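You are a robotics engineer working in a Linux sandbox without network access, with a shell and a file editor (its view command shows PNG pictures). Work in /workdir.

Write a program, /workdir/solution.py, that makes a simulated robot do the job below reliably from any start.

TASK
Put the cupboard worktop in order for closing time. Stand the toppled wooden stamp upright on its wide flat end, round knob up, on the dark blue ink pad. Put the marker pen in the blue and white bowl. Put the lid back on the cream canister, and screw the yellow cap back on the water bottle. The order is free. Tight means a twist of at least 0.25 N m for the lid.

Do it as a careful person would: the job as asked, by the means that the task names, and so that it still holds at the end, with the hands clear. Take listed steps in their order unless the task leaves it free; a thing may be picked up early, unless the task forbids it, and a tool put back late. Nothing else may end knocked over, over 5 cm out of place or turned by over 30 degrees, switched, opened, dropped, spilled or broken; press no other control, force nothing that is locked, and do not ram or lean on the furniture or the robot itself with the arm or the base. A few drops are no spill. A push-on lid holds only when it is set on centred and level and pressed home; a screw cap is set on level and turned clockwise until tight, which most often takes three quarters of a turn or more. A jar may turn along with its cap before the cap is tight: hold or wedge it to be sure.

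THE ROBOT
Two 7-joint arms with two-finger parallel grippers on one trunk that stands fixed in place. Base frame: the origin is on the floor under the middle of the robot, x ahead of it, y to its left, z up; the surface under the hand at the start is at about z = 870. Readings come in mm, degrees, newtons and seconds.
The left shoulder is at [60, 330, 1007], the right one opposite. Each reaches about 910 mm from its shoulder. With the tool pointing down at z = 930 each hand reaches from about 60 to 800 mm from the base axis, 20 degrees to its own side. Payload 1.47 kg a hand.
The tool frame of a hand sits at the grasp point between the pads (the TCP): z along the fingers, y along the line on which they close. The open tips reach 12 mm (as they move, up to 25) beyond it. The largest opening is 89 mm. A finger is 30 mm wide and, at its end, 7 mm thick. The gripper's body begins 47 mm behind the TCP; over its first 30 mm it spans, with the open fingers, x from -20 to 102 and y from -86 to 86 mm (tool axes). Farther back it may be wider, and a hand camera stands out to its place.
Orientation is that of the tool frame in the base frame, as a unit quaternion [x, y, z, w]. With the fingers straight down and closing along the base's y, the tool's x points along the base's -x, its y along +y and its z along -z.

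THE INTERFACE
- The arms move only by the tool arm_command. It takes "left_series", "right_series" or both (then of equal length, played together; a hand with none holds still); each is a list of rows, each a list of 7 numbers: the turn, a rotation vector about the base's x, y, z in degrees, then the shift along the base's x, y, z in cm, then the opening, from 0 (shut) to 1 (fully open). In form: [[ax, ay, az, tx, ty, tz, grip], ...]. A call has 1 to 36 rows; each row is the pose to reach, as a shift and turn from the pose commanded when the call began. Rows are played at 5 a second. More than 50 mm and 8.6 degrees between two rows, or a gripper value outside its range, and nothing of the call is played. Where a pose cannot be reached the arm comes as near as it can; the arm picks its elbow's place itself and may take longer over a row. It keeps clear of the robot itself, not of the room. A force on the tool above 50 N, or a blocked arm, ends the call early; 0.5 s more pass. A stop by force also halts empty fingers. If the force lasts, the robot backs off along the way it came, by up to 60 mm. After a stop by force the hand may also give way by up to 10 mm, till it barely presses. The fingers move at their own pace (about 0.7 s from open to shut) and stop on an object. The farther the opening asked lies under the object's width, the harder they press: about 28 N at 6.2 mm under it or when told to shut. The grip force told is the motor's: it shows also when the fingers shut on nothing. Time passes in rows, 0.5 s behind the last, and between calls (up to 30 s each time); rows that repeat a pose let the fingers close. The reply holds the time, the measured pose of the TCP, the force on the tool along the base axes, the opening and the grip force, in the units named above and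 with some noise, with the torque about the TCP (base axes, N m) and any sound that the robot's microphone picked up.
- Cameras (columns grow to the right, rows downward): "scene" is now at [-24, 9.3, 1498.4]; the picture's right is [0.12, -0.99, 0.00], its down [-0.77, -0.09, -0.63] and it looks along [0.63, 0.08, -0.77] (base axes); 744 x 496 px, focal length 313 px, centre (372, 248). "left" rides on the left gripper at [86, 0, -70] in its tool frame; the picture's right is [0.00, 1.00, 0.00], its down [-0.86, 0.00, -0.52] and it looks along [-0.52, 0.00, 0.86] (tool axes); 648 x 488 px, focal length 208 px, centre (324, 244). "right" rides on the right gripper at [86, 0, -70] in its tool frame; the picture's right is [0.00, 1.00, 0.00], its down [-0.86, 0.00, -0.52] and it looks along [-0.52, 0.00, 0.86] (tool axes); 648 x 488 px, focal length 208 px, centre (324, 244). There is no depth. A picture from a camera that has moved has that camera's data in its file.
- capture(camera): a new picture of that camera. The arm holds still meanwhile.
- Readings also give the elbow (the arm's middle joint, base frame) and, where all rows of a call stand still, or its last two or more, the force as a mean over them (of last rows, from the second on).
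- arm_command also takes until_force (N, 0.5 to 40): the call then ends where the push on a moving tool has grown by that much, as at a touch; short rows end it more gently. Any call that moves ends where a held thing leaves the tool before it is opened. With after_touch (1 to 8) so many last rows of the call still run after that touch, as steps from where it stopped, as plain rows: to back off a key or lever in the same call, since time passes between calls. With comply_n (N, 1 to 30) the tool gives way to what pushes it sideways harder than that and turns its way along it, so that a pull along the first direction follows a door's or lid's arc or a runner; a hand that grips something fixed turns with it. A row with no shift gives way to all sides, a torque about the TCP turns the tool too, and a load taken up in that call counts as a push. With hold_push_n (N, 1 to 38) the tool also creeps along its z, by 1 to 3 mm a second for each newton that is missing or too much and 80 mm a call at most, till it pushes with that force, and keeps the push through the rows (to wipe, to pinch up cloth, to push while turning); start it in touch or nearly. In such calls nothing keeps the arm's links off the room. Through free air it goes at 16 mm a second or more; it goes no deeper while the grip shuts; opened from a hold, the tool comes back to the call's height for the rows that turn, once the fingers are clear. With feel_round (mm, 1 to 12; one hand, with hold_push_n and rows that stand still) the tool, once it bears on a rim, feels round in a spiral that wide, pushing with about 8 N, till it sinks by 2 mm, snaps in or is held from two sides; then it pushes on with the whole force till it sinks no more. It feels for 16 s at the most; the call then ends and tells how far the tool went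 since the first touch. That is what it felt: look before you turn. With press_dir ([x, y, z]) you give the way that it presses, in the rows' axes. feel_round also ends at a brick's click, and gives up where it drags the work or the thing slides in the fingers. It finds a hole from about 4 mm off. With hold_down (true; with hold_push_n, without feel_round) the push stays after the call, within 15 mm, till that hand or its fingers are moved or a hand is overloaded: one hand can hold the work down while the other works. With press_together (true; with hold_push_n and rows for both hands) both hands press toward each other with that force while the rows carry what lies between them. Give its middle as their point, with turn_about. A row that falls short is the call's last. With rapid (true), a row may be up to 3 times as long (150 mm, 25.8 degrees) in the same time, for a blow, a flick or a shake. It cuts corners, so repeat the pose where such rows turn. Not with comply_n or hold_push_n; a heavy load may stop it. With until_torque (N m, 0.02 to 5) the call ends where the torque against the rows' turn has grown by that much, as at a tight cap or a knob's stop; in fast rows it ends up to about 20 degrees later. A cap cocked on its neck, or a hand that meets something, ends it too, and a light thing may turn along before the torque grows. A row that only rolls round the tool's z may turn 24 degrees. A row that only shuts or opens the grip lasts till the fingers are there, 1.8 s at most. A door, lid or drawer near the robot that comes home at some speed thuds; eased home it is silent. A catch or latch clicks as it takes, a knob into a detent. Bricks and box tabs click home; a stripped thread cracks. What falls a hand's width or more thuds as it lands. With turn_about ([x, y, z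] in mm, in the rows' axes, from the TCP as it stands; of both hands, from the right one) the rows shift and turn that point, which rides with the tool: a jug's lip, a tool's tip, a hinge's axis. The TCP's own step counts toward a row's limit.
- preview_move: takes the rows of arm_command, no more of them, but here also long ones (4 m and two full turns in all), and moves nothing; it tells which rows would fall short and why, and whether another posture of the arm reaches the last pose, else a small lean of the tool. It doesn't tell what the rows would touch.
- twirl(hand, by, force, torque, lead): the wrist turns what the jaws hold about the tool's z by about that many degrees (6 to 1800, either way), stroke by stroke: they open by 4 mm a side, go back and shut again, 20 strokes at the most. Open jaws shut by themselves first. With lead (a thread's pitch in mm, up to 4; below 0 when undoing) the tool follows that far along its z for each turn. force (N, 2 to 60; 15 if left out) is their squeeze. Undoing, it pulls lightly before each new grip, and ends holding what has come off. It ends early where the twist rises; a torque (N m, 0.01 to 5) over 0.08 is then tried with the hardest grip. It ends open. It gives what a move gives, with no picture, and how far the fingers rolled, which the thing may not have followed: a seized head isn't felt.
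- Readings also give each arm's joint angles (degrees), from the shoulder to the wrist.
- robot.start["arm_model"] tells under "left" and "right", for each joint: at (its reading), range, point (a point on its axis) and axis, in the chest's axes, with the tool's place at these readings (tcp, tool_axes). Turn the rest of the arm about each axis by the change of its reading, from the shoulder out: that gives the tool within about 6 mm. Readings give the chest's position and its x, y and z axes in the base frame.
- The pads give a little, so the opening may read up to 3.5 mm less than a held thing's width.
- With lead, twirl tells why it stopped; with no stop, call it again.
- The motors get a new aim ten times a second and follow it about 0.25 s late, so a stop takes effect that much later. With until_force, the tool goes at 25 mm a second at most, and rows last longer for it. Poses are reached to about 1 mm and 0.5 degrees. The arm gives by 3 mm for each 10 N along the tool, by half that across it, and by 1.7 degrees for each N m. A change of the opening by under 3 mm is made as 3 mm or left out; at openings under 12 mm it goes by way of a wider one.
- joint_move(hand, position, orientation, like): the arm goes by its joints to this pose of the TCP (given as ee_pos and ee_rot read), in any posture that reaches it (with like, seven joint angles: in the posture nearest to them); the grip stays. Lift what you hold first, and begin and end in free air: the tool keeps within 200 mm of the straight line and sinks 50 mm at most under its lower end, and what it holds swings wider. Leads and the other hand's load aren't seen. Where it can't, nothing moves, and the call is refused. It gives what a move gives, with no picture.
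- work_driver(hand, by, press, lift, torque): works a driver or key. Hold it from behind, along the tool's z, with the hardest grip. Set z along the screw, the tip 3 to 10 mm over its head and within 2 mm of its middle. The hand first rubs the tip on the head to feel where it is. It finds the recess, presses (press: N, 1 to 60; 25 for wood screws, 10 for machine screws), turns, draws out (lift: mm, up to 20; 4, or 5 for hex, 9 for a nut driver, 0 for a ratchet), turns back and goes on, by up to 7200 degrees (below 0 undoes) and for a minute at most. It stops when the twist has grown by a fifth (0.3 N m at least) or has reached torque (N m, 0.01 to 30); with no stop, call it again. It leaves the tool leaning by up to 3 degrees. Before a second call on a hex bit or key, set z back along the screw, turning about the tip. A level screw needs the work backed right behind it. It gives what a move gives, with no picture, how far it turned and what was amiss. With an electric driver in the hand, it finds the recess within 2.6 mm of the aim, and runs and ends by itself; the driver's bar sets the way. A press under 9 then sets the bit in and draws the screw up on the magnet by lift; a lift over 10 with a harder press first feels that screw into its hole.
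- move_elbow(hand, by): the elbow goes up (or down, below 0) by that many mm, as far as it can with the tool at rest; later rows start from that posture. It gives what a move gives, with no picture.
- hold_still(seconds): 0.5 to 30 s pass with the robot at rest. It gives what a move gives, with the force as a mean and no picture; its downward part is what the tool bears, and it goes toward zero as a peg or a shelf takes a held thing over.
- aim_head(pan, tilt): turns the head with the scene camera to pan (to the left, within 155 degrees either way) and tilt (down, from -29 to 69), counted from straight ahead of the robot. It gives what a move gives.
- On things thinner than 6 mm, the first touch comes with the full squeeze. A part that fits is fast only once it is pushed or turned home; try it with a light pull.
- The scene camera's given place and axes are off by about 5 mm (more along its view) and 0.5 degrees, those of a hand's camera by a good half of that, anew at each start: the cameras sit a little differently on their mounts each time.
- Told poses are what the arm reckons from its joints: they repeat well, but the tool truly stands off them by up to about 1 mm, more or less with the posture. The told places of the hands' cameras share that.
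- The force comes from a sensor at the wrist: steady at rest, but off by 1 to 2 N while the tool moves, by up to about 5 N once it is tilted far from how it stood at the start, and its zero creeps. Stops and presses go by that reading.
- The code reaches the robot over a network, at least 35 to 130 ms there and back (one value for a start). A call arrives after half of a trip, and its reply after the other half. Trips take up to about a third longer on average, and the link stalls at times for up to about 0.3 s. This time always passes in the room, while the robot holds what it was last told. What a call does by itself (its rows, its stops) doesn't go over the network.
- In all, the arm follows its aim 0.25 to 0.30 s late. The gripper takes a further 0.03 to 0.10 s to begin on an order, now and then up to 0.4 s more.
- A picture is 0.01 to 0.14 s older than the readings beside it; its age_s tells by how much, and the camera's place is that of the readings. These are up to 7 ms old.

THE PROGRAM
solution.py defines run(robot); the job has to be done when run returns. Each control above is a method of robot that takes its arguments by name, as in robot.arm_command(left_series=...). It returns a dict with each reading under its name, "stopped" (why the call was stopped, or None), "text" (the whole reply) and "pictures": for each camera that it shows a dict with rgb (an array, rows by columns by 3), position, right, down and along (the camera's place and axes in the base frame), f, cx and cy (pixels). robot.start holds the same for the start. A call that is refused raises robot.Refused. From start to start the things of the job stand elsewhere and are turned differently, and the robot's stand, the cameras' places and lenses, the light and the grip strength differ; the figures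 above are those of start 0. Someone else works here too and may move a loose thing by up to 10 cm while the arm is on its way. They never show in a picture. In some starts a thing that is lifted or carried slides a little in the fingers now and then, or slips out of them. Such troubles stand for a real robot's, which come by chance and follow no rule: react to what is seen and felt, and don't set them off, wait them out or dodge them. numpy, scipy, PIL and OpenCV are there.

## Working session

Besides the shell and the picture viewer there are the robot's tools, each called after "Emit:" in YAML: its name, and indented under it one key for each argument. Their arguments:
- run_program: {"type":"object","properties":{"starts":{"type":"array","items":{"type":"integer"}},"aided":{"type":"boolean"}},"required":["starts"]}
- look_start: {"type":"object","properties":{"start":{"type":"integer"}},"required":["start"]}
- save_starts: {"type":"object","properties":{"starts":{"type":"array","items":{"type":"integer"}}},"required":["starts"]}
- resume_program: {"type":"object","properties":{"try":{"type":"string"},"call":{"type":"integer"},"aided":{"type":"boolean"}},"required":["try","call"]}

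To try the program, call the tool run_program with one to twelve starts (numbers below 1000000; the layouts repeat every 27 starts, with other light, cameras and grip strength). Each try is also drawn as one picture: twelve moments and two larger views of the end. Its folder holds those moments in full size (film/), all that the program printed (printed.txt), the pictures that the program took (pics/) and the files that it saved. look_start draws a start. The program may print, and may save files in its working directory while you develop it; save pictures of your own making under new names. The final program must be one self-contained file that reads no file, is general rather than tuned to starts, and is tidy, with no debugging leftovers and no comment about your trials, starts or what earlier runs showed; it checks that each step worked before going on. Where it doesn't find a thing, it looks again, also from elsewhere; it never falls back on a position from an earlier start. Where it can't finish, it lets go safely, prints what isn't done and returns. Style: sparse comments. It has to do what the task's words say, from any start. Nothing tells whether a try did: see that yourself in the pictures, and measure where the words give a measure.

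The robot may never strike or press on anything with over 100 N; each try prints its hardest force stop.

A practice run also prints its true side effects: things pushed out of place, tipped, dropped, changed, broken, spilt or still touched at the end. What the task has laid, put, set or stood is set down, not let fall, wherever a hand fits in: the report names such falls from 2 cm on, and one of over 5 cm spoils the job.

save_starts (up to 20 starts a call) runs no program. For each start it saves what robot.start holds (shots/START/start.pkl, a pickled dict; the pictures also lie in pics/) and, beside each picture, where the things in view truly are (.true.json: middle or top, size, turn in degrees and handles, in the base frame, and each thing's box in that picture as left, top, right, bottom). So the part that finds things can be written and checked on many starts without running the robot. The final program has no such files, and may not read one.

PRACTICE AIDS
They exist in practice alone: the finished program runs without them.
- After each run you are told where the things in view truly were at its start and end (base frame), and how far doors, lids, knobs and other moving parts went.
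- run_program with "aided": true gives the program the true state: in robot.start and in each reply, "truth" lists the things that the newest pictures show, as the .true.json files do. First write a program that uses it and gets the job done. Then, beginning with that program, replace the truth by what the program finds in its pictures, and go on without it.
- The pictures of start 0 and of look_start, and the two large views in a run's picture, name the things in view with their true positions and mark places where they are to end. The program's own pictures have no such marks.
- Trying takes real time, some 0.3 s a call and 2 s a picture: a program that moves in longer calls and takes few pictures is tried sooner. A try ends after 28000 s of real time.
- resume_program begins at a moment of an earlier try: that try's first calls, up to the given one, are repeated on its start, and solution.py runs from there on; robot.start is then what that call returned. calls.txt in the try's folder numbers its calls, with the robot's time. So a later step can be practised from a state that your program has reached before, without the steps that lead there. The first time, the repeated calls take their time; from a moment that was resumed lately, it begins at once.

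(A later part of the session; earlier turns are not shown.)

```bash
cd /workdir; cat src/30_vision.py
```

```text
# ---------------------------------------------------------------- vision

def colour_layers(rgb):
    """Soft masks of the colours that matter, balanced on the grey top and walls."""
    image = cv2.GaussianBlur(np.asarray(rgb, np.float32), (0, 0), 0.7)
    grey = image[::4, ::4].reshape(-1, 3) + 1.0
    grey = grey[(grey.mean(1) > 45) & (grey.mean(1) < 220)]
    tint = np.log(grey / grey.mean(1, keepdims=True))
    cast = np.median(tint, 0)
    for width in (0.06, 0.03, 0.02):
        near = np.abs(tint - cast).max(1) < width
        cast = np.median(tint[near], 0) if near.any() else cast
    image = image / (np.exp(cast) * np.median(grey.mean(1))).astype(np.float32)
    log = np.log(image + 0.06)
    red, blue, shine = log[..., 0] - log[..., 1], log[..., 2] - log[..., 1], image.mean(2)
    small = cv2.resize(np.clip(shine * 100, 0, 255).astype(np.uint8), None, fx=0.25, fy=0.25)
    around = cv2.resize(cv2.medianBlur(small, 21), shine.shape[::-1]).astype(np.float32) / 100
    contrast = shine / (around + 0.01)
    plain = ramp(np.hypot(red, blue), 0.22, 0.12)
    green = ramp(red, -0.15, -0.35) * ramp(blue, -0.1, -0.3)
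    warm = ramp(red, -0.08, 0.0)
    dark = ramp(contrast, 0.7, 0.42) * plain
    yellow = ramp(blue, -0.11, -0.42) * warm * ramp(-blue - 2.0 * red, -0.03, 0.05)
    return {
        "yellow": yellow,
        "trace": cv2.blur(cv2.dilate(yellow, np.ones((3, 3))), (3, 3)),
        "warm": ramp(blue, -0.16, -0.3),
        "water": 0.15 + 0.85 * ramp(blue - red, 0.02, 0.09) * ramp(blue, 0.3, 0.2) * ramp(blue, -0.06, -0.02),
        "leafy": cv2.dilate(green, np.ones((5, 5))),
        "wood": ramp(red, 0.07, 0.17) * ramp(blue, -0.1, -0.24) * ramp(2.6 * red + blue, 0.0, 0.1),
        "navy": ramp(blue, 0.13, 0.3) * ramp(red, -0.4, -0.25),
        "blue": ramp(blue, 0.15, 0.35) * ramp(red, -0.12, -0.32),
        "cream": ramp(blue, -0.04, -0.095) * ramp(blue, -0.27, -0.19) * ramp(shine, 0.3, 0.45),
        "inside": np.maximum(ramp(blue, -0.15, -0.26) * ramp(red, 0.04, 0.1) * ramp(shine, 0.95, 0.7),
                             ramp(shine, 0.25, 0.15)),
        "pale": ramp(shine, 0.5, 0.9) * plain,
        "light": ramp(contrast, 0.95, 1.25) * plain,
        "wrapper": np.maximum(green, dark),
        "green": green,
        "dark": dark,
        "black": 2.0 - 2.0 * np.minimum(shine, 1.5),
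    }


def sample(image, uv, border=0.0):
    flat = np.nan_to_num(uv.reshape(-1, 2), nan=-9.0).clip(-9, 9999).astype(np.float32) - 0.5
    count = len(flat)
    grid = np.resize(flat, (-(-count // 1000), 1000, 2))
    values = cv2.remap(image, grid, None, cv2.INTER_LINEAR, borderValue=border)
    return values.ravel()[:count].reshape(uv.shape[:-1])


class View:
    """A picture with its camera; `mount` corrects the camera's told place (shift, turn)."""

    def __init__(self, camera, picture, mount):
        self.camera, self.mount, self.focal = camera, mount, picture["f"]
        self.centre = np.array([picture["cx"], picture["cy"]])
        axes = np.array([picture["right"], picture["down"], picture["along"]], float).T
        self.told = Pose(np.array(picture["position"], float), Rotation.from_matrix(axes).as_matrix())
        self.layers = colour_layers(picture["rgb"])
        self.free = np.ones(picture["rgb"].shape[:2], np.float32)

    def hiding(self, parts):
        """The same view, but for what these convex sets of points cover."""
        hidden = np.zeros(self.free.shape, np.uint8)
        for part in parts:
            uv = self.pixels(part)
            uv = uv[np.isfinite(uv[:, 0])].clip(-3000, 3000)
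            if len(uv) > 2:
                cv2.fillConvexPoly(hidden, cv2.convexHull(uv.astype(np.int32)), 1)
        view = copy(self)
        view.free = self.free * (1 - cv2.dilate(hidden, np.ones((9, 9), np.uint8)))
        return view

    def eye(self, mount=None):
        mount = self.mount if mount is None else mount
        return self.told @ Pose(mount[:3], spin(mount[3:]))

    def pixels(self, points, mount=None):
        eye = self.eye(mount)
        local = (points - eye.p) @ eye.R
        depth = np.where(local[..., 2:] > 5, local[..., 2:], np.nan)
        return self.centre + self.focal * local[..., :2] / depth


def support(cues, places, turns, views):
    """How well each view bears out each pose, from 0 to 1; NaN where it does not show the place."""
    table = np.ones((len(views), len(places)))
    for cue in cues:
        points = places[:, None] + cue.points @ np.swapaxes(turns, 1, 2)
        for row, view in zip(table, views):
            uv = view.pixels(points)
            wanted = np.ones(points.shape[:2])
            if cue.normals is not None:
                ray = view.eye().p - points
                facing = np.sum(ray * (cue.normals @ np.swapaxes(turns, 1, 2)), 2)
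                wanted = (facing > 0.1 * np.linalg.norm(ray, axis=2)) * 1.0
            weight = wanted * sample(view.free, uv)
            share = np.sum(weight * sample(view.layers[cue.colour], uv), 1) / (weight.sum(1) + 1e-6)
            share = share if cue.sign > 0 else (1.0 - share) ** 2
            row *= np.where(weight.sum(1) > 0.5 * wanted.sum(1) + 0.5, share, np.nan)
    return table


def agreement(table):
    seen = np.isfinite(table)
    return np.nansum(np.sqrt(table), 0) / (0.5 + 0.5 * np.maximum(seen.sum(0), 1)), seen.sum(0)


def score(name, pose, views):
    value, seen = agreement(support(KINDS[name].cues, pose.p[None], pose.R[None], views))
    return float(value[0] * (0.5 + 0.5 / max(seen[0], 1))), int(seen[0])


def search(name, views, area, floor, room):
    """The best pose of a thing that rests at height `floor` within area (x0, x1, y0, y1), where room is left."""
    kind = KINDS[name]
    step = 4.0 if kind.symmetry == 0 else 7.0
    grid = lattice(np.arange(area[0], area[1], step), np.arange(area[2], area[3], step), [floor])
    yaws = np.arange(0, max(kind.symmetry, 1), 15.0)
    found = []
    for rest in kind.rests:
        first = kind.cues[0]
        anchor = rest(first.points.mean(0))
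        spots = grid + EZ * anchor[2]
        if kind.symmetry == 0:
            hint = support([first._replace(points=first.points[::2], normals=None)],
                           grid + rest.p, rest.R[None], views)
        else:
            blot = Cue(first.colour, lathe([(5, 0)], 5))
            hint = support([blot], spots, np.eye(3)[None], views)
        hint = agreement(hint)[0]
        order = np.argsort(-hint)[:6000 if kind.symmetry == 0 else 1500]
        spots = spots[order[hint[order] > 0.15]]
        spots = spots[room.gap(spots * [1, 1, 0] + EZ * (floor + 6), 0) > 2]
        if not len(spots):
            continue

        def rate(spots, yaws):
            turns = spin(yaws[:, None] * EZ)
            places = spots + turns @ (rest.p - anchor)
            return agreement(support(kind.cues, places, turns @ rest.R, views))[0], places, turns @ rest.R

        tried, angles = np.repeat(spots, len(yaws), 0), np.tile(yaws, len(spots))
        values = rate(tried, angles)[0]
        for _ in range(4):
            best = np.argmax(values)
            spot, yaw = tried[best], angles[best]
            for size in (3.0, 1.5):
                steps = lattice(*[np.arange(-2, 3) * size] * 2, np.arange(-2, 3) * size * 1.5 * bool(kind.symmetry))
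                fine, places, turns = rate(spot + steps * [1, 1, 0], yaw + steps[:, 2])
                k = np.argmax(fine)
                spot, yaw = spot + steps[k] * [1, 1, 0], yaw + steps[k, 2]
            found.append((fine[k], Pose(places[k], turns[k])))
            values[np.linalg.norm(tried - tried[best], axis=1) < 20] = -1
    return max(found, key=lambda item: item[0])[1] if found else None


def edges(outline, pose, view, reach):
    """Model points on the outline, their image normals, and where the picture has that edge."""
    uv = view.pixels(pose(outline.points))
    if not np.isfinite(uv).all():
        return None
    ring = cv2.convexHull(uv.astype(np.float32), returnPoints=False).ravel()
    ring = np.append(ring, ring[0])
    run = np.r_[0, np.cumsum(np.linalg.norm(np.diff(uv[ring], axis=0), axis=1))]
    count = int(np.clip(run[-1] / 3, 8, 60))
    marks = (np.arange(count) + 0.5) * run[-1] / count
    side = np.searchsorted(run, marks) - 1
    part = ((marks - run[side]) / np.diff(run)[side])[:, None]
    points = outline.points[ring[side]] * (1 - part) + outline.points[ring[side + 1]] * part
    tangent = uv[ring[side + 1]] - uv[ring[side]]
    normal = tangent[:, ::-1] * [1, -1] / np.linalg.norm(tangent, axis=1, keepdims=True)
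    spot = view.pixels(pose(points))
    normal *= np.sign(np.sum(normal * (spot - uv.mean(0)), 1, keepdims=True))
    reach = np.clip(reach * view.focal / np.linalg.norm(pose.p - view.told.p), 2.0, 25.0)
    offsets = np.arange(-reach - 1.5, reach + 1.6, 0.25)
    line = spot[:, None] + offsets[:, None] * normal[:, None]
    profile = sample(view.layers[outline.colour], line) * outline.sign
    clear = sample(view.free, line)
    drop = (profile[:, :-12] - profile[:, 12:]) * (np.minimum(clear[:, :-12], clear[:, 12:]) > 0.99)
    middle = offsets[6:-6]
    best = np.argmax(drop * (1 - 0.4 * (middle / reach) ** 2), 1)
    rows = np.arange(count)
    slope = np.maximum(-np.diff(profile, axis=1), 0)[rows[:, None], best[:, None] + np.arange(12)]
    offset = offsets[best] + 0.25 * (slope @ (np.arange(12) + 0.5)) / (slope.sum(1) + 1e-9)
    good = drop[rows, best] > 0.4
    level = np.sum(normal * spot, 1) + offset
    return points[good], normal[good], level[good], np.sum(sample(view.free, spot) > 0.99)


def fit(poses, views, slack=(50, 50, 0, 0, 0, 30), cameras=(), reaches=(8, 4, 2)):
    """Fits the things' outlines to the edges seen, and with them the mounts of the named cameras.

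    slack says how far each part of a pose (shift, turn) may be off. Returns the poses and, for
    each, the share of its outline that was found in place.
    """
    names = list(poses)
    slack = np.array(slack, float)
    free = [np.flatnonzero(slack * [1, 1, 1, 1, 1, bool(KINDS[n].symmetry)]) for n in names]
    cuts = np.cumsum([len(f) for f in free] + [6] * len(cameras))
    mounts = [next(v.mount for v in views if v.camera == c) for c in cameras]
    spread = np.concatenate([slack[f] for f in free] + [[3, 3, 3, 0.4, 0.4, 0.4]] * len(cameras))
    x = np.concatenate([np.zeros(len(f)) for f in free] + mounts)

    def unpack(x):
        pieces, moved = np.split(x, cuts[:-1]), {}
        for name, index, piece in zip(names, free, pieces):
            change = np.zeros(6)
            change[index] = piece
            moved[name] = Pose(poses[name].p + change[:3], spin(change[3:]) @ poses[name].R)
        return moved, dict(zip(cameras, pieces[len(names):]))

    def misses(x):
        moved, mount = unpack(x)
        return [np.sum(normal * view.pixels(moved[name](points), mount.get(view.camera)), 1) - level
                for name, view, (points, normal, level, _) in seen]

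    def cost(x):
        miss = np.nan_to_num(np.concatenate(misses(x)))
        return np.r_[miss / np.sqrt(1 + np.abs(miss) / soft), x / spread]

    for reach in reaches:
        moved, soft = unpack(x)[0], reach / 8
        seen = [(n, v, edges(o, moved[n], v, reach)) for n in names for v in views for o in KINDS[n].outlines]
        seen = [item for item in seen if item[2] is not None]
        if not seen:
            return poses, dict.fromkeys(names, 0.0)
        x = least_squares(cost, x, x_scale=np.minimum(spread, 3), diff_step=None, max_nfev=12).x
        for mount, new in zip(mounts, unpack(x)[1].values()):
            mount[:] = new
    hits, total = dict.fromkeys(names, 0), dict.fromkeys(names, 1)
    for (name, _, found), miss in zip(seen, misses(x)):
        hits[name] += np.sum(np.abs(miss) < 1.2)
        total[name] += found[3]
    return unpack(x)[0], {n: hits[n] / total[n] for n in names}
```

```bash
cd /workdir; cat src/40_arm.py src/45_plan.py src/48_tasks.py
```

```text
# ---------------------------------------------------------------- the robot's body

def gripper_parts(opening):
    """Convex parts of a gripper in its tool frame, as its own camera sees them."""
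    half, tip = opening / 2, tip_depth(opening)
    parts = [lattice((-30, 27), (-52, 52), (-48, -66))]
    for s in (-1, 1):
        pad = lattice((-15, 15), (s * half, s * (half + 8)), [tip])
        heel = lattice((-15, 15), (s * half, s * (half + 16)), [tip - 40])
        joint = lattice((-15, 15), (s * (half + 2), s * (half + 40)), [tip - 58])
        root = lattice((-15, 15), (s * 10, s * (half / 2 + 66)), [-80])
        parts += [np.vstack(pair) for pair in ((pad, heel), (heel, joint), (joint, root))]
    return parts


def finger_corners(opening):
    half = opening / 2 + 7
    return lattice((-15, 15), (-half, half), [tip_depth(opening)])


def gripper_balls(opening):
    """Balls (x, y, z, radius) in the tool frame that cover a gripper; the fingertips come first."""
    half, tip = opening / 2, tip_depth(opening)
    rows = [(x, s * (half + 3.5), tip - 5, 5) for s in (-1, 1) for x in (-10, 0, 10)]
    for s in (-1, 1):
        rows += [(-7, s * (half + 6), tip - 19, 9), (7, s * (half + 6), tip - 19, 9),
                 (0, s * (half + 9), tip - 38, 16), (0, s * (half + 26), tip - 60, 16),
                 (0, s * (half / 2 + 48), -76, 17), (0, s * 25, -72, 26), (0, s * 17, -106, 38)]
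    rows += [(86, 0, -70, 24), (62, 0, -100, 18), (0, 0, -150, 43), (0, 0, -195, 46), (0, 0, -242, 48)]
    return np.array(rows, float)


def solid_distance(solid, points):
    if solid[0] == "box":
        return np.linalg.norm(np.maximum(np.maximum(solid[1] - points, points - solid[2]), 0), axis=-1)
    out, up = np.hypot(points[..., 0], points[..., 1]), points[..., 2]
    if solid[0] == "post":
        return np.hypot(np.maximum(out - solid[1], 0), np.maximum(np.maximum(solid[2] - up, up - solid[3]), 0))
    gaps = []
    for (r0, z0), (r1, z1) in zip(solid[1][:-1], solid[1][1:]):
        t = np.clip(((out - r0) * (r1 - r0) + (up - z0) * (z1 - z0)) / ((r1 - r0) ** 2 + (z1 - z0) ** 2), 0, 1)
        gaps.append(np.hypot(out - r0 - t * (r1 - r0), up - z0 - t * (z1 - z0)))
    return np.min(gaps, 0)


def cover(name):
    """Balls that cover a thing while it is carried."""
    if name == "lid":
        return np.c_[lathe([(40, 14)], 8), np.full(8, 19.0)]
    if name == "pen":
        return np.c_[lattice(np.linspace(-59, 59, 8), [0], [0]), np.full(8, 10.0)]
    if name == "stamp":
        return np.array([(-17, 0, 12, 19), (17, 0, 12, 19), (0, 0, 61, 16)], float)
    return np.array([(0, 0, 10, CAP_R)])


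class Room:
    """What an arm has to keep clear of."""

    def __init__(self, things, wall=np.inf, balls=np.zeros((0, 4))):
        self.things, self.wall, self.balls = things, wall, balls

    def gap(self, points, radii, skip=()):
        gap = np.minimum(self.wall - points[..., 0], 740 - np.abs(points[..., 1]))
        gap = np.minimum(gap, np.hypot(points[..., 0] + 70, points[..., 1]) - 90)
        for name, pose in self.things.items():
            near = np.linalg.norm(points - pose.p, axis=-1) < 400
            if name not in skip and near.any():
                local = pose.inverse()(points[near])
                gap[near] = np.min([gap[near]] + [solid_distance(s, local) for s in KINDS[name].solids], 0)
        flat, centres = points.reshape(-1, 3), self.balls[:, :3]
        squares = (flat ** 2).sum(1)[:, None] + (centres ** 2).sum(1) - 2 * flat @ centres.T
        others = (np.sqrt(np.maximum(squares, 0)) - self.balls[:, 3]).min(1, initial=999).reshape(gap.shape)
        return np.minimum(gap, others - 8) - radii


class Arm:
    """Kinematics of one arm, for many postures at once."""

    def __init__(self, model, chest):
        self.home, self.limits = np.array(model["at"]), np.array(model["range"])
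        self.points = chest(model["point"])
        self.axes = np.array(model["axis"]) @ chest.R.T
        self.axes /= np.linalg.norm(self.axes, axis=1, keepdims=True)
        self.tool = Pose(chest(model["tcp"]),
                         Rotation.from_matrix(chest.R @ np.array(model["tool_axes"]).T).as_matrix())
        self.cross = np.array([np.cross(axis, np.eye(3)).T for axis in self.axes])

    def chain(self, q):
        angles = np.radians(q - self.home)[..., None, None]
        turns = np.eye(3) + np.sin(angles) * self.cross + (1 - np.cos(angles)) * (self.cross @ self.cross)
        R, shift, points, axes = np.eye(3), np.zeros((len(q), 3)), [], []
        for i in range(7):
            points.append(R @ self.points[i] + shift)
            R = R @ turns[:, i]
            axes.append(R @ self.axes[i])
            shift = points[-1] - R @ self.points[i]
        return R @ self.tool.p + shift, R @ self.tool.R, np.stack(points, 1), np.stack(axes, 1)

    def step(self, q, p, R, damping=4.0):
        """The smallest change of the joints toward a pose, as the controller makes it."""
        tcp, now, points, axes = self.chain(q)
        jacobian = np.concatenate([np.cross(axes, tcp[:, None] - points), 200 * axes], 2)
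        error = np.c_[p - tcp, 200 * np.radians(turn_between(now, R))]
        square = np.swapaxes(jacobian, 1, 2) @ jacobian + damping * np.eye(6)
        return np.degrees(jacobian @ np.linalg.solve(square, error[..., None]))[..., 0], np.linalg.norm(error, axis=1)

    def postures(self, p, R, rng):
        """A posture for each pose, from scattered elbow-up guesses."""
        ahead = bearing((p - self.points[0]).T) * np.sign(self.axes[0, 2])
        q = rng.uniform([-40, -30, -45, 70, -150, 10, -170], [40, 30, 45, 150, 150, 110, 170], (len(p), 7))
        q[:, 0] += ahead
        for i in range(36):
            change = self.step(q, p, R, 2000.0 if i < 20 else 4.0)[0]
            q += change * np.minimum(1, 25 / (np.abs(change).max(1, keepdims=True) + 1e-9))
            q[:, 4::2] = wrap(q[:, 4::2])
            q[:, :4] = np.clip(q[:, :4], self.limits[:4, 0], self.limits[:4, 1])
        return q

    def reach(self, p, R):
        """How far from the shoulder the wrist has to be at the least."""
        away = p - 247 * R[..., 2] - self.points[0]
        along = np.sum(away * R[..., 2], -1)
        return np.hypot(along, np.sqrt(np.maximum(np.sum(away ** 2, -1) - along ** 2, 0)) - 76)

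    @staticmethod
    def links(points, axes):
        """Centres and radii of balls that cover the arm from its shoulder to its wrist."""
        shoulder, elbow, wrist = points[:, 1], points[:, 3], points[:, 4]
        line = axes[:, 4] * np.sum((wrist - elbow) * axes[:, 4], 1, keepdims=True)
        centres = [shoulder + (elbow - shoulder) * t for t in (0.0, 0.35, 0.7, 1.0)]
        centres += [wrist - line * t for t in (0.82, 0.62, 0.42, 0.22)]
        centres += [wrist + axes[:, 5] * d for d in (-30, 30)]
        return np.stack(centres, 1), np.array([80, 75, 72, 72, 56, 52, 52, 54, 48, 48], float)

    def balls(self, q, opening):
        tcp, R, points, axes = self.chain(np.array([q], float))
        centres, radii = self.links(points, axes)
        hand = gripper_balls(opening)
        base = [(*(self.points[0] - EZ * d), 66) for d in (80, 160)]
        return np.vstack([np.c_[centres[0], radii], np.c_[Pose(tcp[0], R[0])(hand[:, :3]), hand[:, 3]], base])


# ---------------------------------------------------------------- planning

# A route is a list of tool poses, of which the first is approached from above. A plan leads there:
# `lead` lists the poses on the way and `posture`, if not None, is a move by the joints after its first.
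Plan = namedtuple("Plan", "cost hand key lead posture final")
Task = namedtuple("Task", "options route opening touch load", defaults=((), None))
HIGH = TOP + 345.0


def stack(routes):
    return np.array([[w.p for w in r] for r in routes]), np.array([[w.R for w in r] for r in routes])


def subdivide(places, turns, size=30.0):
    """The poses along straight legs, for many routes of equal length."""
    yield places[:, 0], turns[:, 0]
    for i in range(places.shape[1] - 1):
        shift, turn = places[:, i + 1] - places[:, i], turn_between(turns[:, i], turns[:, i + 1])
        count = int(np.ceil(max(np.linalg.norm(shift, axis=1).max() / size,
                                np.linalg.norm(turn, axis=1).max() * 2.5 / size)))
        for t in np.arange(1, count + 1) / max(count, 1):
            yield places[:, i] + shift * t, spin(turn * t) @ turns[:, i]


def hand_gap(room, task, p, R):
    """The room that is left round the gripper and its load; fingertips may come nearer."""
    balls = gripper_balls(task.opening)
    points = p[:, None] + balls[:, :3] @ np.swapaxes(R, 1, 2)
    gap = np.minimum(room.gap(points, balls[:, 3], task.touch), points[..., 2] - balls[:, 3] - TOP + 3)
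    gap[:, :6] += 3
    gap = gap.min(1)
    if task.load is not None:
        points = p[:, None] + task.load[:, :3] @ np.swapaxes(R, 1, 2)
        gap = np.minimum(gap, room.gap(points, task.load[:, 3], (*task.touch, "bowl")).min(1) + 3)
    return gap


def body_gap(arm, room, task, q):
    tcp, R, points, axes = arm.chain(q)
    centres, radii = arm.links(points, axes)
    links = np.minimum(room.gap(centres[:, 3:], radii[3:]), centres[:, 3:, 2] - radii[3:] - TOP - 10).min(1)
    hand = tcp[:, None] + np.array([(0, 0, -20), (0, 0, -110), (86, 0, -70), (0, 0, -210)]) @ np.swapaxes(R, 1, 2)
    own = np.concatenate([centres[:, :3], centres[:, :1] - EZ * 110], 1)
    folded = np.linalg.norm(np.concatenate([hand, centres[:, -2:]], 1)[:, :, None] - own[:, None], axis=3)
    return np.minimum(np.minimum(links - 6, folded.min((1, 2)) - 120), hand_gap(room, task, tcp, R))


def tightness(gap):
    return np.where(gap < 2, np.inf, 60 * np.exp(-np.maximum(gap, 0) / 7))


def rehearse(arm, room, task, q, routes, grace=0):
    """Follows routes from postures q: the cost of each (infinite if it fails) and its last posture.

    For the first `grace` steps, leaving a tight place is allowed.
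    """
    places, turns = stack(routes)
    # A leg of about half a turn might be taken either way round.
    half_turn = (np.sum(turns[:, 1:] * turns[:, :-1], (2, 3)) < -0.96).any(1)
    cost, worst, ease = np.where(half_turn, np.inf, 0.0), np.full(len(q), 99.0), np.full(len(q), 99.0)
    alive, q = np.arange(len(q)), q.copy()
    for count, (p, R) in enumerate(subdivide(places, turns)):
        moved = 0
        for _ in range(3):
            change, error = arm.step(q[alive], p[alive], R[alive])
            q[alive] += change
            moved = moved + change
        gap = body_gap(arm, room, task, q[alive])
        margin = np.minimum(q[alive] - arm.limits[:, 0], arm.limits[:, 1] - q[alive]).min(1)
        if count == 0:
            first_gap, first_margin = gap.min(), margin.min()
        if count < grace:
            gap, margin = gap + max(0, 12 - first_gap), margin + max(0, 8 - first_margin)
        worst[alive], ease[alive] = np.minimum(worst[alive], gap), np.minimum(ease[alive], margin)
        cost[alive] += (0.006 * np.abs(moved).sum(1) + 0.02 * np.maximum(np.abs(moved).max(1) - 14, 0) ** 2
                        + 1.5 * np.exp(-np.maximum(gap, 0) / 12))
        failed = (gap < 2) | (margin < 3) | (error > 1.0)
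        cost[alive[failed]] = np.inf
        alive = alive[~failed]
        if not len(alive):
            break
    twisted = 0.05 * np.abs(q[:, 2]) + 0.15 * np.maximum(np.abs(q[:, 1]) - 50, 0)
    return cost + tightness(worst) + 25 * np.exp(-np.maximum(ease, 0) / 9) + twisted, q


def swing_cost(arm, room, task, start, goals):
    """The cost of going to each posture by the joints."""
    path = start + np.linspace(0, 1, 16)[:, None, None] * (goals - start)
    gap = body_gap(arm, room, task, path.reshape(-1, 7)).reshape(16, -1).min(0)
    tcp = arm.chain(path.reshape(-1, 7))[0].reshape(16, -1, 3)
    stray = np.linalg.norm(tcp - np.linspace(tcp[0], tcp[-1], 16), axis=2).max(0)
    sink = np.minimum(tcp[0, :, 2], tcp[-1, :, 2]) - tcp[..., 2].min(0)
    cost = tightness(gap - 8) + 0.012 * np.abs(goals - start).sum(1)
    return np.where((stray < 170) & (sink < 40), cost, np.inf)


def shortlist(arm, room, task):
    """The options whose routes are in reach and leave room for the hand, the best first."""
    routes = [task.route(key) for _, key in task.options]
    if not routes:
        return []
    cost = np.array([c for c, _ in task.options], float)
    gap, reach = np.full(len(cost), 99.0), np.zeros(len(cost))
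    for p, R in subdivide(*stack(routes), size=20.0):
        gap, reach = np.minimum(gap, hand_gap(room, task, p, R)), np.maximum(reach, arm.reach(p, R))
    rank = cost + tightness(gap) + np.where(reach > 642, np.inf, 0.25 * np.maximum(reach - 590, 0))
    return [(rank[i], cost[i], task.options[i][1], routes[i]) for i in np.argsort(rank) if np.isfinite(rank[i])]


def aloft(arm, pose, z):
    """A pose lifted to height z, and drawn in toward the shoulder as far as the reach demands."""
    spots = at_height(pose.p, max(z, pose.p[2])) - np.arange(0, 300, 10)[:, None] * heading(
        bearing(pose.p - arm.points[0]))
    return Pose(spots[np.argmax(arm.reach(spots, pose.R) <= max(610, arm.reach(*pose)))], pose.R)


def plan(hand, arm, room, task, q=None):
    """The best way from posture q to one of a task's routes, or None; without q, the best route."""
    rng = np.random.default_rng(0)
    listed, best = shortlist(arm, room, task), None
    if q is not None:
        here = Pose(*(part[0] for part in arm.chain(q[None])[:2]))
        raised = aloft(arm, here, HIGH)
        rise, risen = rehearse(arm, room, task, q[None], [[here, raised]], 3)
    for first in range(0, min(len(listed), 240), 24):
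        batch = listed[first:first + 24]
        if best and batch[0][0] > best.cost - 15:
            break
        tries = [item for item in batch for _ in range(10)]
        ways = [way for *_, route in batch for way in [[aloft(arm, route[0], HIGH), *route]] * 10]
        places, turns = stack(ways)
        postures = arm.postures(places[:, 0], turns[:, 0], rng)
        costs, finals = rehearse(arm, room, task, postures, ways)
        costs += [item[1] for item in tries]
        fine = np.isfinite(costs)
        if q is not None and fine.any():
            costs[fine] += swing_cost(arm, room, task, risen[0], postures[fine])
            costs += rise[0] / 3 + (4 if task.load is None else 25)
        k = np.argmin(costs)
        lead = None if q is None else [raised, *ways[k][:2]]
        plans = [Plan(costs[k], hand, tries[k][2], lead, postures[k], finals[k])]
        if q is not None:
            tries, ways = list(product(batch, (0, 60, 130, 210, 300))), []
            for (*_, route), lift in tries:
                level = max(here.p[2], route[0].p[2])
                level = max(level, min(level + lift, HIGH + 40))
                ways.append([here, aloft(arm, here, level), aloft(arm, route[0], level), *route])
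            costs, finals = rehearse(arm, room, task, np.tile(q, (len(ways), 1)), ways, 3)
            costs += [item[1] + lift * (0.005 if task.load is None else 0.02) for item, lift in tries]
            k = np.argmin(costs)
            plans.append(Plan(costs[k], hand, tries[k][0][2], ways[k][1:4], None, finals[k]))
        best = cheapest(plans + [best])
    return best


def cheapest(plans):
    return min((p for p in plans if p and np.isfinite(p.cost)), key=lambda p: p.cost, default=None)


# ---------------------------------------------------------------- routes for the steps

ROUND = range(0, 360, 15)


def pointing_down(yaw):
    return spin(EZ * yaw) @ DOWN


def backed(pose, by):
    return pose.shifted(-by * pose.R[:, 2])


def pinch(point, R, openings, floor):
    """The tool pose that gets the pads as far round `point` as the floor allows, and how far that is."""
    corners = np.vstack([finger_corners(w) for w in openings]) @ R.T
    tip = tip_depth(openings[-1])
    room = point[2] - floor + (corners[:, 2] - tip * R[2, 2]).min()
    side = np.sign(R[2, 0])
    steps = lattice(np.arange(0, 12.1, 0.5), [0], np.arange(-9, 13.1, 0.5))
    spots = steps * [-side, 0, -1] + [0, 0, tip]
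    fits = (spots @ R[2] - tip * R[2, 2]) <= room
    bite = np.where(fits, np.minimum(15 - steps[:, 0], steps[:, 2]) - 0.05 * steps[:, 0], -99)
    return Pose(point - R @ spots[np.argmax(bite)], R), bite.max()


def parking(hand):
    def route(yaw):
        return [Pose(np.array([420, 420 * SIDE[hand], TOP + 400]),
                     spin(EZ * (yaw - 90 * SIDE[hand])) @ spin(EY * -22) @ DOWN)]
    return Task([(abs(yaw) / 5, yaw) for yaw in (0, -15, 15)], route, SPAN)


def looking_down(spot):
    def route(key):
        yaw, height = key
        R = pointing_down(yaw)
        return [Pose(at_height(spot, HIGH + height) - 30 * R[:, 0], R)]
    return Task([(k[1] / 10, k) for k in product(ROUND[::2], (10, 60))], route, SPAN)


def taking_from_above(at, name, height, width, opening):
    """Fingers straight down round a cap or a knob, their tips `height` over the thing's foot."""
    def route(yaw):
        grasp = Pose(at[name].p + EZ * (height + tip_depth(width)), pointing_down(yaw))
        return [grasp.shifted(EZ * 65), grasp]
    return Task([(0, yaw) for yaw in ROUND], route, opening, (name,))


def taking_cap(at):
    return taking_from_above(at, "cap", 2.5, 2 * CAP_R, 54)


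def taking_lid(at):
    return taking_from_above(at, "lid", LID_CROWN + 3, 20, 46)


def holding_bottle(at, way, shift):
    def route(key):
        turn, height = key
        hold = Pose(at["bottle"].p + EZ * height, np.c_[EZ, heading(way + turn - 90), heading(way + turn)])
        return [backed(hold, 85), hold, hold.shifted(shift)]
    return Task([(abs(k[0]) / 7 + abs(k[1] - 112) / 3, k) for k in product((0, -7, 7), (112, 104, 118))],
                route, SPAN, ("bottle",))


def carried(name, grasp):
    balls = cover(name)
    return np.c_[grasp(balls[:, :3]), balls[:, 3]]


def topping(at, name, grasp, vessel, rim, aside):
    """Brings a cap or a lid level over its vessel; `grasp` is its pose in the tool frame."""
    def route(yaw):
        R = pointing_down(yaw)
        seat = Pose(at[vessel].p + EZ * rim - R @ grasp.p, R)
        return [seat.shifted(EZ * 42 - aside * R[:, 0]), seat.shifted(EZ * 12), seat.shifted(-EZ * 10)]
    return Task([(0, yaw) for yaw in ROUND], route, 2 * CAP_R, (vessel,), carried(name, grasp))


def capping(at, grasp):
    return topping(at, "cap", grasp, "bottle", BOTTLE_H, 25)


def lidding(at, grasp):
    return topping(at, "lid", grasp, "canister", CANISTER_H, 60)


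def pen_grasp(pen, key):
    along, pitch, roll, flip, opening = key
    R = pen.R @ spin(EX * roll) @ spin(EY * pitch) @ pointing_down(flip)
    return pinch(pen(EX * along), R, (opening, 2 * PEN_R), pen.p[2] - PEN_R + 2)


def taking_pen(at, opening=40):
    def route(key):
        grasp = pen_grasp(at["pen"], key)[0]
        return [backed(grasp, 70), grasp]
    options = []
    for key in product((0, -22, 22, -44, 44), (0, -15, 15, -30, 30), (0, -7, 7), (0, 180), [opening]):
        bite = pen_grasp(at["pen"], key)[1]
        if bite > 1.5:
            options.append((abs(key[0]) / 5 + abs(key[1]) / 4 + abs(key[2]) + 3 * (7 - bite), key))
    return Task(options, route, opening, ("pen",))


def pen_rest(slope):
    """Where the middle of a sloping pen lies lowest in the bowl: its distance off the axis and its height."""
    line = np.linspace(PEN_R - PEN_HALF, PEN_HALF - PEN_R, 40)[:, None] * spin(EY * -slope)[:, 0]
    spots = lattice(np.arange(0, 34.0), [0], np.arange(45, 85.0))
    clear = solid_distance(("shell", BOWL_INSIDE), spots[:, None] + line).min(1) > PEN_R
    return min(spots[clear], key=lambda spot: spot[2] + 0.1 * spot[0])


def dropping_off_pen(at, grasp):
    rests = {slope: pen_rest(slope) for slope in (8, 20, 30)}
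    upright = turn_between(np.eye(3), spin(EX * np.degrees(np.arctan2(-grasp.R[2, 1], -grasp.R[2, 2]))))
    tool = Pose(np.zeros(3), spin(-upright)) @ grasp.inverse()

    def route(key):
        way, slope, end, roll = key
        frame = Pose(at["bowl"].p, spin(EZ * way))
        pen = frame @ Pose(rests[slope] + EZ * 3, spin(EY * -slope) @ spin(EX * roll) @ spin(EZ * end))
        release = pen @ tool
        return [release.shifted(EZ * 62), release, backed(release, 45).shifted(EZ * 15)]
    keys = product(ROUND, rests, (0, 180), (0, -20, 20, -40, 40))
    return Task([(abs(k[1] - 20) / 3 + abs(k[3]) / 6, k) for k in keys], route, 34, (), carried("pen", grasp))


def stamp_grasp(stamp, key):
    """A hold on the knob, the fingers closing across the handle and leaning toward the foot."""
    tilt, roll, flip = key
    axis = stamp.R[:, 2]
    if stamp.lean < 30:
        R = pointing_down(roll) @ spin(EY * tilt)
        return Pose(stamp(KNOB) - R[:, 2] * (tip_depth(31) - 14), R), 14
    R = spin(EZ * bearing(axis)) @ spin(EX * roll) @ spin(EY * tilt) @ pointing_down(flip)
    return pinch(stamp(KNOB - EZ * 2), R, (52, 31), stamp(KNOB)[2] - 16 + 3)


def taking_stamp(at):
    def route(key):
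        grasp = stamp_grasp(at["stamp"], key)[0]
        return [backed(grasp, 65), grasp]
    if at["stamp"].lean < 30:
        options = [(k[0] / 3, k) for k in product((0, 25), ROUND, [0])]
    else:
        options = [(abs(k[0] - 35) / 3 + abs(k[1]) / 1.5, k)
                   for k in product((10, 18, 26, 34, 42, 50), (0, -10, 10), (0, 180))]
    return Task(options, route, 52, ("stamp",))


def standing_stamp(at, grasp):
    def route(yaw):
        release = at["pad"] @ Pose(EZ * PAD_H, spin(EZ * yaw)) @ grasp.inverse()
        return [release.shifted(EZ * 40), release, backed(release, 55)]
    options = [(8 * abs(np.sin(np.radians(yaw))), yaw) for yaw in range(0, 360, 10)]
    return Task(options, route, 54, ("pad",), carried("stamp", grasp))
```

```bash
cd /workdir; cat src/50_worker.py src/60_jobs.py
```

```text
# ---------------------------------------------------------------- moving and looking

Load = namedtuple("Load", "name grasp width source")
WORKTOP = (190, 880, -520, 460)
SPHERE = np.vstack([lathe([(0.7, -0.7), (1, 0), (0.7, 0.7)], 8), EZ, -EZ])
FINDING_ORDER = ("canister", "bowl", "lid", "pad", "roll", "spray", "cap", "bottle", "stamp", "pen")


def around(p, reach):
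    return p[0] - reach, p[0] + reach, p[1] - reach, p[1] + reach


def differs(name, a, b, by):
    points = np.vstack([cue.points for cue in KINDS[name].cues if cue.sign > 0])
    if KINDS[name].symmetry != 360:
        points = points[:1] * 0
    return np.linalg.norm(a(points) - b(points), axis=1).max() > by


class Worker:
    """The robot, and what it knows of the worktop."""

    def __init__(self, robot):
        self.robot, self.state = robot, dict(robot.start)
        chest = Pose(np.array(self.state["chest position"]), np.array(self.state["chest axes"]).T)
        self.arms = {hand: Arm(self.state["arm_model"][hand], chest) for hand in HANDS}
        self.mounts = {camera: np.zeros(6) for camera in ("scene", *HANDS)}
        self.seats = {hand: self.tool(hand).inverse()(self.state["pictures"][hand]["position"]) for hand in HANDS}
        self.aims = {hand: self.tool(hand) for hand in HANDS}
        self.grips = dict.fromkeys(HANDS, SPAN)
        self.at, self.loads = {}, {}
        self.placed, self.parked, self.calibrated = set(), set(), set()
        self.wall = np.inf

    def call(self, control, **arguments):
        try:
            reply = getattr(self.robot, control)(**arguments)
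        except self.robot.Refused as refusal:
            raise Trouble(f"{control} was refused: {refusal}")
        self.state.update(reply)
        return reply

    def tool(self, hand):
        return Pose(np.array(self.state[hand + "_ee_pos"], float),
                    Rotation.from_quat(self.state[hand + "_ee_rot"]).as_matrix())

    def joints(self, hand):
        return np.array(self.state[hand + "_joint angles"], float)

    def opening(self, hand):
        return self.state[hand + "_opening"]

    def play(self, hand, steps, **guards):
        grip = float(np.clip(self.grips[hand] / SPAN, 0, 1))
        rows = [[*map(float, turn), *map(float, shift / 10), grip] for turn, shift in steps]
        reply = self.call("arm_command", **{hand + "_series": rows}, **guards)
        aim = Pose(self.aims[hand].p + steps[-1][1], spin(steps[-1][0]) @ self.aims[hand].R)
        lost = reply["stopped"] or "hold_push_n" in guards or np.linalg.norm(aim.p - self.tool(hand).p) > 8
        self.aims[hand] = self.tool(hand) if lost else aim
        self.check_load(hand)
        return reply

    def stand(self, hand, rows, **guards):
        return self.play(hand, [(0 * EZ, 0 * EZ)] * rows, **guards)

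    def move(self, hand, goal, pace=40.0, feel=None):
        """Moves the tool straight to a pose, `pace` mm a row; with `feel` (N), tells whether a touch ended it."""
        self.parked.discard(hand)
        for _ in range(3):
            shift, turn = goal.p - self.aims[hand].p, turn_between(self.aims[hand].R, goal.R)
            size = max(np.linalg.norm(shift) / pace, np.linalg.norm(turn) / min(8, pace / 2))
            if size < 0.01:
                return False
            count = int(size) + 1
            steps = [(turn * t, shift * t) for t in np.minimum(np.arange(1, count + 2) / count, 1)[:36]]
            stopped = self.play(hand, steps, **({"until_force": feel} if feel else {}))["stopped"]
            if stopped and not feel:
                raise Trouble(f"the {hand} hand was stopped: {stopped}")
            if stopped or (count <= 36 and np.linalg.norm(self.tool(hand).p - goal.p) <= 8):
                return bool(stopped)
        raise Trouble(f"the {hand} hand fell short of its goal")

    def settle(self, hand, goal):
        for _ in range(3):
            here = self.tool(hand)
            if np.linalg.norm(goal.p - here.p) < 0.8 and np.linalg.norm(turn_between(here.R, goal.R)) < 0.6:
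                break
            self.aims[hand] = here
            self.move(hand, goal, 15)

    def spread(self, hand, opening):
        self.grips[hand] = opening
        self.stand(hand, 2)

    def check_load(self, hand):
        load = self.loads.get(hand)
        if load and self.opening(hand) < load.width / 2:
            del self.loads[hand]
            raise Trouble(f"the {load.name} slipped out of the fingers")

    def room(self, hand, without=(), other=None):
        other = self.joints(OTHER[hand]) if other is None else other
        things = {name: pose for name, pose in self.at.items() if name not in without}
        return Room(things, self.wall, self.arms[OTHER[hand]].balls(other, SPAN))

    def plan(self, hand, task):
        return plan(hand, self.arms[hand], self.room(hand), task, self.joints(hand))

    def set_out(self, way, opening):
        """Follows a plan up to the pose over its route."""
        hand, (raised, entry, _) = way.hand, way.lead
        pace = 28 if hand in self.loads else 42
        if np.linalg.norm(raised.p - self.tool(hand).p) > 8:
            self.move(hand, raised, pace)
        if hand not in self.loads:
            self.grips[hand] = opening
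        if way.posture is None:
            self.move(hand, entry, pace)
            return
        self.parked.discard(hand)
        stopped = self.call("joint_move", hand=hand, position=entry.p.tolist(), like=way.posture.tolist(),
                            orientation=Rotation.from_matrix(entry.R).as_quat().tolist())["stopped"]
        self.aims[hand] = self.tool(hand) if stopped else entry
        self.stand(hand, 1)
        if stopped:
            raise Trouble(f"the {hand} arm was stopped: {stopped}")

    def go(self, hand, task):
        way = self.plan(hand, task)
        if way is None:
            raise Trouble(f"no free way for the {hand} arm")
        self.set_out(way, task.opening)
        self.move(hand, way.lead[2], 28)
        return task.route(way.key)

    def park(self, hand):
        if hand not in self.parked:
            task = parking(hand)
            if hand in self.loads:
                task = task._replace(load=carried(*self.loads[hand][:2]))
            self.go(hand, task)
            self.parked.add(hand)

    def view(self, camera, picture):
        parts = []
        for hand in HANDS:
            if hand == camera:
                picture = {**picture, "position": self.tool(hand)(self.seats[hand])}
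                parts += [self.tool(hand)(part) for part in gripper_parts(self.opening(hand))]
            else:
                parts += [b[:3] + b[3] * SPHERE for b in self.arms[hand].balls(self.joints(hand), self.opening(hand))]
        view = View(camera, picture, self.mounts[camera])
        if camera in HANDS and camera not in self.calibrated and self.opening(camera) > SPAN - 0.6:
            self.calibrate(camera, view)
        return view.hiding(parts)

    def calibrate(self, hand, view):
        """Finds how a hand's camera sits on its mount from where it sees the open fingers."""
        if fit({"fingers": self.tool(hand)}, [view], [0] * 6, [hand], (12, 6, 3, 1.5))[1]["fingers"] > 0.45:
            self.calibrated.add(hand)
        else:
            view.mount[:] = 0

    def look(self, camera):
        return self.view(camera, self.call("capture", camera=camera)["pictures"][camera])

    def past_loads(self, view):
        return view.hiding([(self.tool(hand) @ load.grasp)(outline.points) for hand, load in self.loads.items()
                            if load.name != "bottle" for outline in KINDS[load.name].outlines])

    def find(self, name, views, area=WORKTOP, least=0.5):
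        others = Room({n: pose for n, pose in self.at.items() if n != name})
        found = [search(name, views, area, TOP, others)]
        if name in ("stamp", "cap", "pen") and "pad" in self.at:
            found.append(search(name, views, around(self.at["pad"].p, 60), TOP + PAD_H, others))
        found = [fit({name: pose}, views)[0][name] for pose in found if pose]
        best = max(found, key=lambda pose: score(name, pose, views)[0], default=None)
        return best if best and score(name, best, views)[0] > least else None

    def survey(self, views):
        """Finds anew all that is loose; what these views do not show keeps its last known place."""
        for name in FINDING_ORDER:
            if name not in self.placed:
                pose = self.find(name, views)
                if pose:
                    self.at[name] = pose
        backs = {"bowl": BOWL_R, "spray": 40, "lid": LID_R, "bottle": BOTTLE_R, "canister": CANISTER_R}
        self.wall = max([self.at[n].p[0] + size for n, size in backs.items() if n in self.at] + [740])

    def refresh(self, views):
        """Follows up things that have left their places, and tells whether there were any."""
        changed = False
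        for name, pose in list(self.at.items()):
            value, seen = score(name, pose, views)
            if seen and value < 0.3 and name not in self.placed:
                found = self.find(name, views, around(pose.p, 140), 0.6)
                if found and differs(name, pose, found, 12):
                    self.at[name], changed = found, True
        return changed

    def locate(self, name, views):
        """Measures where a thing is from close by."""
        slack = (30, 30, 4, 6, 6, 30) if name == "stamp" else (30, 30, 0, 0, 0, 30)
        for pose in (self.at[name], None):
            pose = pose or self.find(name, views, around(self.at[name].p, 140), 0.4)
            if pose:
                poses, quality = fit({name: pose}, views, slack)
                if quality[name] > 0.4 and score(name, poses[name], views)[0] > 0.35:
                    self.at[name] = poses[name]
                    return
        raise Trouble(f"the {name} is not where it was")

    def measure_load(self, hand, view):
        """Measures how the held thing sits in the fingers."""
        load, tool = self.loads[hand], self.tool(hand)
        slack = {"cap": (6, 6, 1, 0, 0, 0), "lid": (6, 6, 1.5, 3, 3, 0)}.get(load.name, (6, 6, 6, 12, 12, 12))
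        poses, quality = fit({load.name: tool @ load.grasp}, [view], slack, reaches=(12, 6, 3, 1.5))
        if quality[load.name] < 0.3:
            raise Trouble(f"the {load.name} does not sit in the fingers as it should")
        self.loads[hand] = load._replace(grasp=tool.inverse() @ poses[load.name])

    def look_down(self, spots):
        """Pictures from over each spot and over its mirror image."""
        views = []
        for hand in HANDS:
            for x, y in spots:
                self.go(hand, looking_down((x, y * SIDE[hand])))
                views.append(self.look(hand))
            self.park(hand)
        return views

    def overview(self):
        for hand in HANDS:
            self.park(hand)
        return [self.look(camera) for camera in self.mounts]

    def get_ready(self):
        self.survey([self.view(*item) for item in self.robot.start["pictures"].items()])
        self.call("aim_head", pan=0, tilt=48)
        views = self.overview()
        self.survey(views)
        views += self.look_down([(450, 150)])
        self.survey(views)
        marks = {n: self.at[n] for n in ("canister", "lid", "pad", "bowl", "cap", "bottle") if n in self.at}
        fit(marks, views, cameras=["scene"], reaches=(14, 8, 4, 3))
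        self.survey(views)
# ---------------------------------------------------------------- the jobs

WIDTHS = {"cap": (27, 35), "lid": (14, 25), "pen": (13, 22), "stamp": (22, 34), "bottle": (52, 68)}


class Tidier(Worker):
    def approach(self, hand, name, make_task, choose=None):
        """Goes to the start of a route aimed at a thing, watching for changes; returns the route as seen from there."""
        for _ in range(4):
            task = make_task()
            way = choose() if choose else self.plan(hand, task)
            if way is None:
                raise Trouble(f"no free way to the {name}")
            self.set_out(way, task.opening)
            views = [self.past_loads(self.look(camera)) for camera in (hand, "scene")]
            if self.refresh(views):
                continue
            planned = self.at[name]
            self.move(hand, way.lead[2], 24)
            view = self.look(hand)
            if hand in self.loads:
                self.measure_load(hand, view)
            views = [self.past_loads(view)]
            if name == "bottle" and OTHER[hand] in self.loads:
                views.append(self.look(OTHER[hand]))
            self.locate(name, views)
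            if not differs(name, planned, self.at[name], 12):
                return make_task().route(way.key)
        raise Trouble(f"the {name} does not stay in place")

    def close_on(self, hand, name, route):
        self.move(hand, route[0], 15)
        self.move(hand, backed(route[1], 30), 15)
        if self.move(hand, route[1], 4, feel=4) and np.linalg.norm(self.tool(hand).p - route[1].p) > 4:
            raise Trouble(f"the fingers met something on their way to the {name}")
        self.settle(hand, route[1])
        self.spread(hand, 0)
        low, high = WIDTHS[name]
        if not low < self.opening(hand) < high:
            raise Trouble(f"the fingers missed the {name}")
        tool = self.tool(hand)
        self.loads[hand] = Load(name, tool.inverse() @ self.at[name], self.opening(hand), tool)

    def let_go(self, hand, opening):
        load = self.loads.pop(hand)
        self.at[load.name] = self.tool(hand) @ load.grasp
        self.spread(hand, opening)

    def best_pick(self, hand, name, taking, placing):
        """A plan to take a thing in such a way that it can then be put in its place."""
        task, best = taking(self.at), None
        for _ in range(8):
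            pick = self.plan(hand, task)
            if pick is None or (best and pick.cost > best.cost - 20):
                break
            grasp = task.route(pick.key)[-1].inverse() @ self.at[name]
            place = plan(hand, self.arms[hand], self.room(hand, [name]), placing(self.at, grasp), pick.final)
            if place:
                best = cheapest([best, pick._replace(cost=pick.cost + place.cost)])
            task = task._replace(options=[option for option in task.options if option[1] != pick.key])
        return best

    def take(self, name, taking, placing, hands=HANDS):
        picks = [cheapest(self.best_pick(hand, name, taking, placing) for hand in hands)]
        if picks[0] is None:
            raise Trouble(f"neither hand can bring the {name} to its place")
        hand = picks[0].hand
        route = self.approach(hand, name, lambda: taking(self.at),
                              lambda: picks.pop() if picks else self.best_pick(hand, name, taking, placing))
        self.close_on(hand, name, route)
        del self.at[name]
        self.move(hand, self.tool(hand).shifted(EZ * 35), 10)
        self.measure_load(hand, self.look(hand))
        return hand

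    def bring(self, hand, placing, target):
        return self.approach(hand, target, lambda: placing(self.at, self.loads[hand].grasp))

    def choose_capping(self):
        """Which hand caps, from where the other holds the bottle, how far it draws it in, and which goes first."""
        options, bottle, cap = [], self.at["bottle"], Pose(EZ * 27, DOWN)
        for draw, swerve in [(0, 0)] + list(product((40, 80, 130), (0, -45, 45))):
            for hand in HANDS:
                holder, arm = OTHER[hand], self.arms[hand]
                shift = draw * heading(bearing(arm.points[0] - bottle.p) + swerve)
                path = np.linspace(bottle.p, bottle.p + shift, 8) + EZ * 8
                if draw and self.room(hand).gap(path, BOTTLE_R + 8, ["bottle"]).min() < 0:
                    continue
                for way in np.arange(0, 141, 20) * SIDE[hand]:
                    hold = self.plan(holder, holding_bottle(self.at, way, shift))
                    if hold is None:
                        continue
                    room = self.room(hand, other=hold.final)
                    room.things["bottle"] = bottle.shifted(shift)
                    top = plan(hand, arm, room, capping(room.things, cap))
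                    if top is None:
                        continue
                    first = plan(hand, arm, room, taking_cap(self.at), self.joints(hand))
                    pick = first or self.plan(hand, taking_cap(self.at))
                    if pick:
                        cost = hold.cost + top.cost + pick.cost + draw / 2 + (0 if first else 45)
                        options.append((cost, hand, way, shift, bool(first)))
            if options and min(option[0] for option in options) < 85 + draw / 2:
                break
        if not options:
            raise Trouble("the hands cannot get at the bottle together")
        return min(options, key=lambda option: option[0])[1:]

    def shift_bottle(self, hand, shift):
        if np.linalg.norm(shift) > 5:
            start = self.tool(hand)
            self.move(hand, start.shifted(EZ * 4), 4)
            self.move(hand, start.shifted(EZ * 4 + shift), 8)
            self.move(hand, start.shifted(shift), 2)
            self.at["bottle"] = self.at["bottle"].shifted(shift)

    def hold_bottle(self, hand, way, shift):
        self.close_on(hand, "bottle", self.approach(hand, "bottle", lambda: holding_bottle(self.at, way, shift)))
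        self.shift_bottle(hand, shift)
        self.locate("bottle", [self.look(hand)])

    def release_bottle(self, hand):
        self.shift_bottle(hand, (self.loads[hand].source.p - self.tool(hand).p) * [1, 1, 0])
        self.let_go(hand, SPAN)
        self.move(hand, backed(self.tool(hand), 85), 15)

    def cap_bottle(self):
        hand, way, shift, hold_first = self.choose_capping()
        holder = OTHER[hand]
        if hold_first:
            self.hold_bottle(holder, way, shift)
        self.take("cap", taking_cap, capping, [hand])
        if not hold_first:
            self.park(hand)
            self.hold_bottle(holder, way, shift)
        _, over, under = self.bring(hand, capping, "bottle")
        self.move(hand, over, 10)
        self.settle(hand, over)
        self.look(holder)
        self.move(hand, under, 2, feel=4)
        self.look(holder)
        del self.loads[hand]
        reply = self.call("twirl", hand=hand, by=720, force=15, torque=0.35, lead=3)
        self.aims[hand] = self.tool(hand)
        self.spread(hand, 54)
        self.move(hand, self.tool(hand).shifted(EZ * 35), 10)
        self.look(holder)
        self.park(hand)
        self.release_bottle(holder)

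    def lid_canister(self):
        hand = self.take("lid", taking_lid, lidding)
        _, over, under = self.bring(hand, lidding, "canister")
        self.move(hand, over, 10)
        self.settle(hand, over)
        self.move(hand, under.shifted(-EZ * 8), 2, feel=4)
        self.look(hand)
        self.stand(hand, 14, hold_push_n=30)
        self.stand(hand, 8, hold_push_n=1)
        self.move(hand, self.tool(hand).shifted(EZ * 8), 1, feel=3)
        self.look(hand)
        self.let_go(hand, 46)
        self.move(hand, self.tool(hand).shifted(EZ * 60), 15)
        self.look(hand)

    def put_pen_away(self):
        hand = self.take("pen", taking_pen, dropping_off_pen)
        over, release, away = self.bring(hand, dropping_off_pen, "bowl")
        self.move(hand, over, 15)
        self.move(hand, release, 3, feel=3)
        self.look(hand)
        self.let_go(hand, 34)
        self.move(hand, away, 10)
        self.look(hand)

    def stand_stamp(self):
        hand = self.take("stamp", taking_stamp, standing_stamp)
        over, release, away = self.bring(hand, standing_stamp, "pad")
        self.move(hand, over, 15)
        self.move(hand, release.shifted(EZ * 10), 8)
        self.move(hand, release.shifted(-EZ * 8), 1.5, feel=3)
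        self.look(hand)
        self.let_go(hand, 54)
        self.move(hand, backed(self.tool(hand), 55), 8)
        self.look(hand)


def run(robot):
    tidier = Tidier(robot)
    tidier.get_ready()
    for name, job in (("cap", tidier.cap_bottle), ("lid", tidier.lid_canister),
                      ("pen", tidier.put_pen_away), ("stamp", tidier.stand_stamp)):
        job()
        tidier.placed.add(name)
        tidier.refresh(tidier.overview())
```

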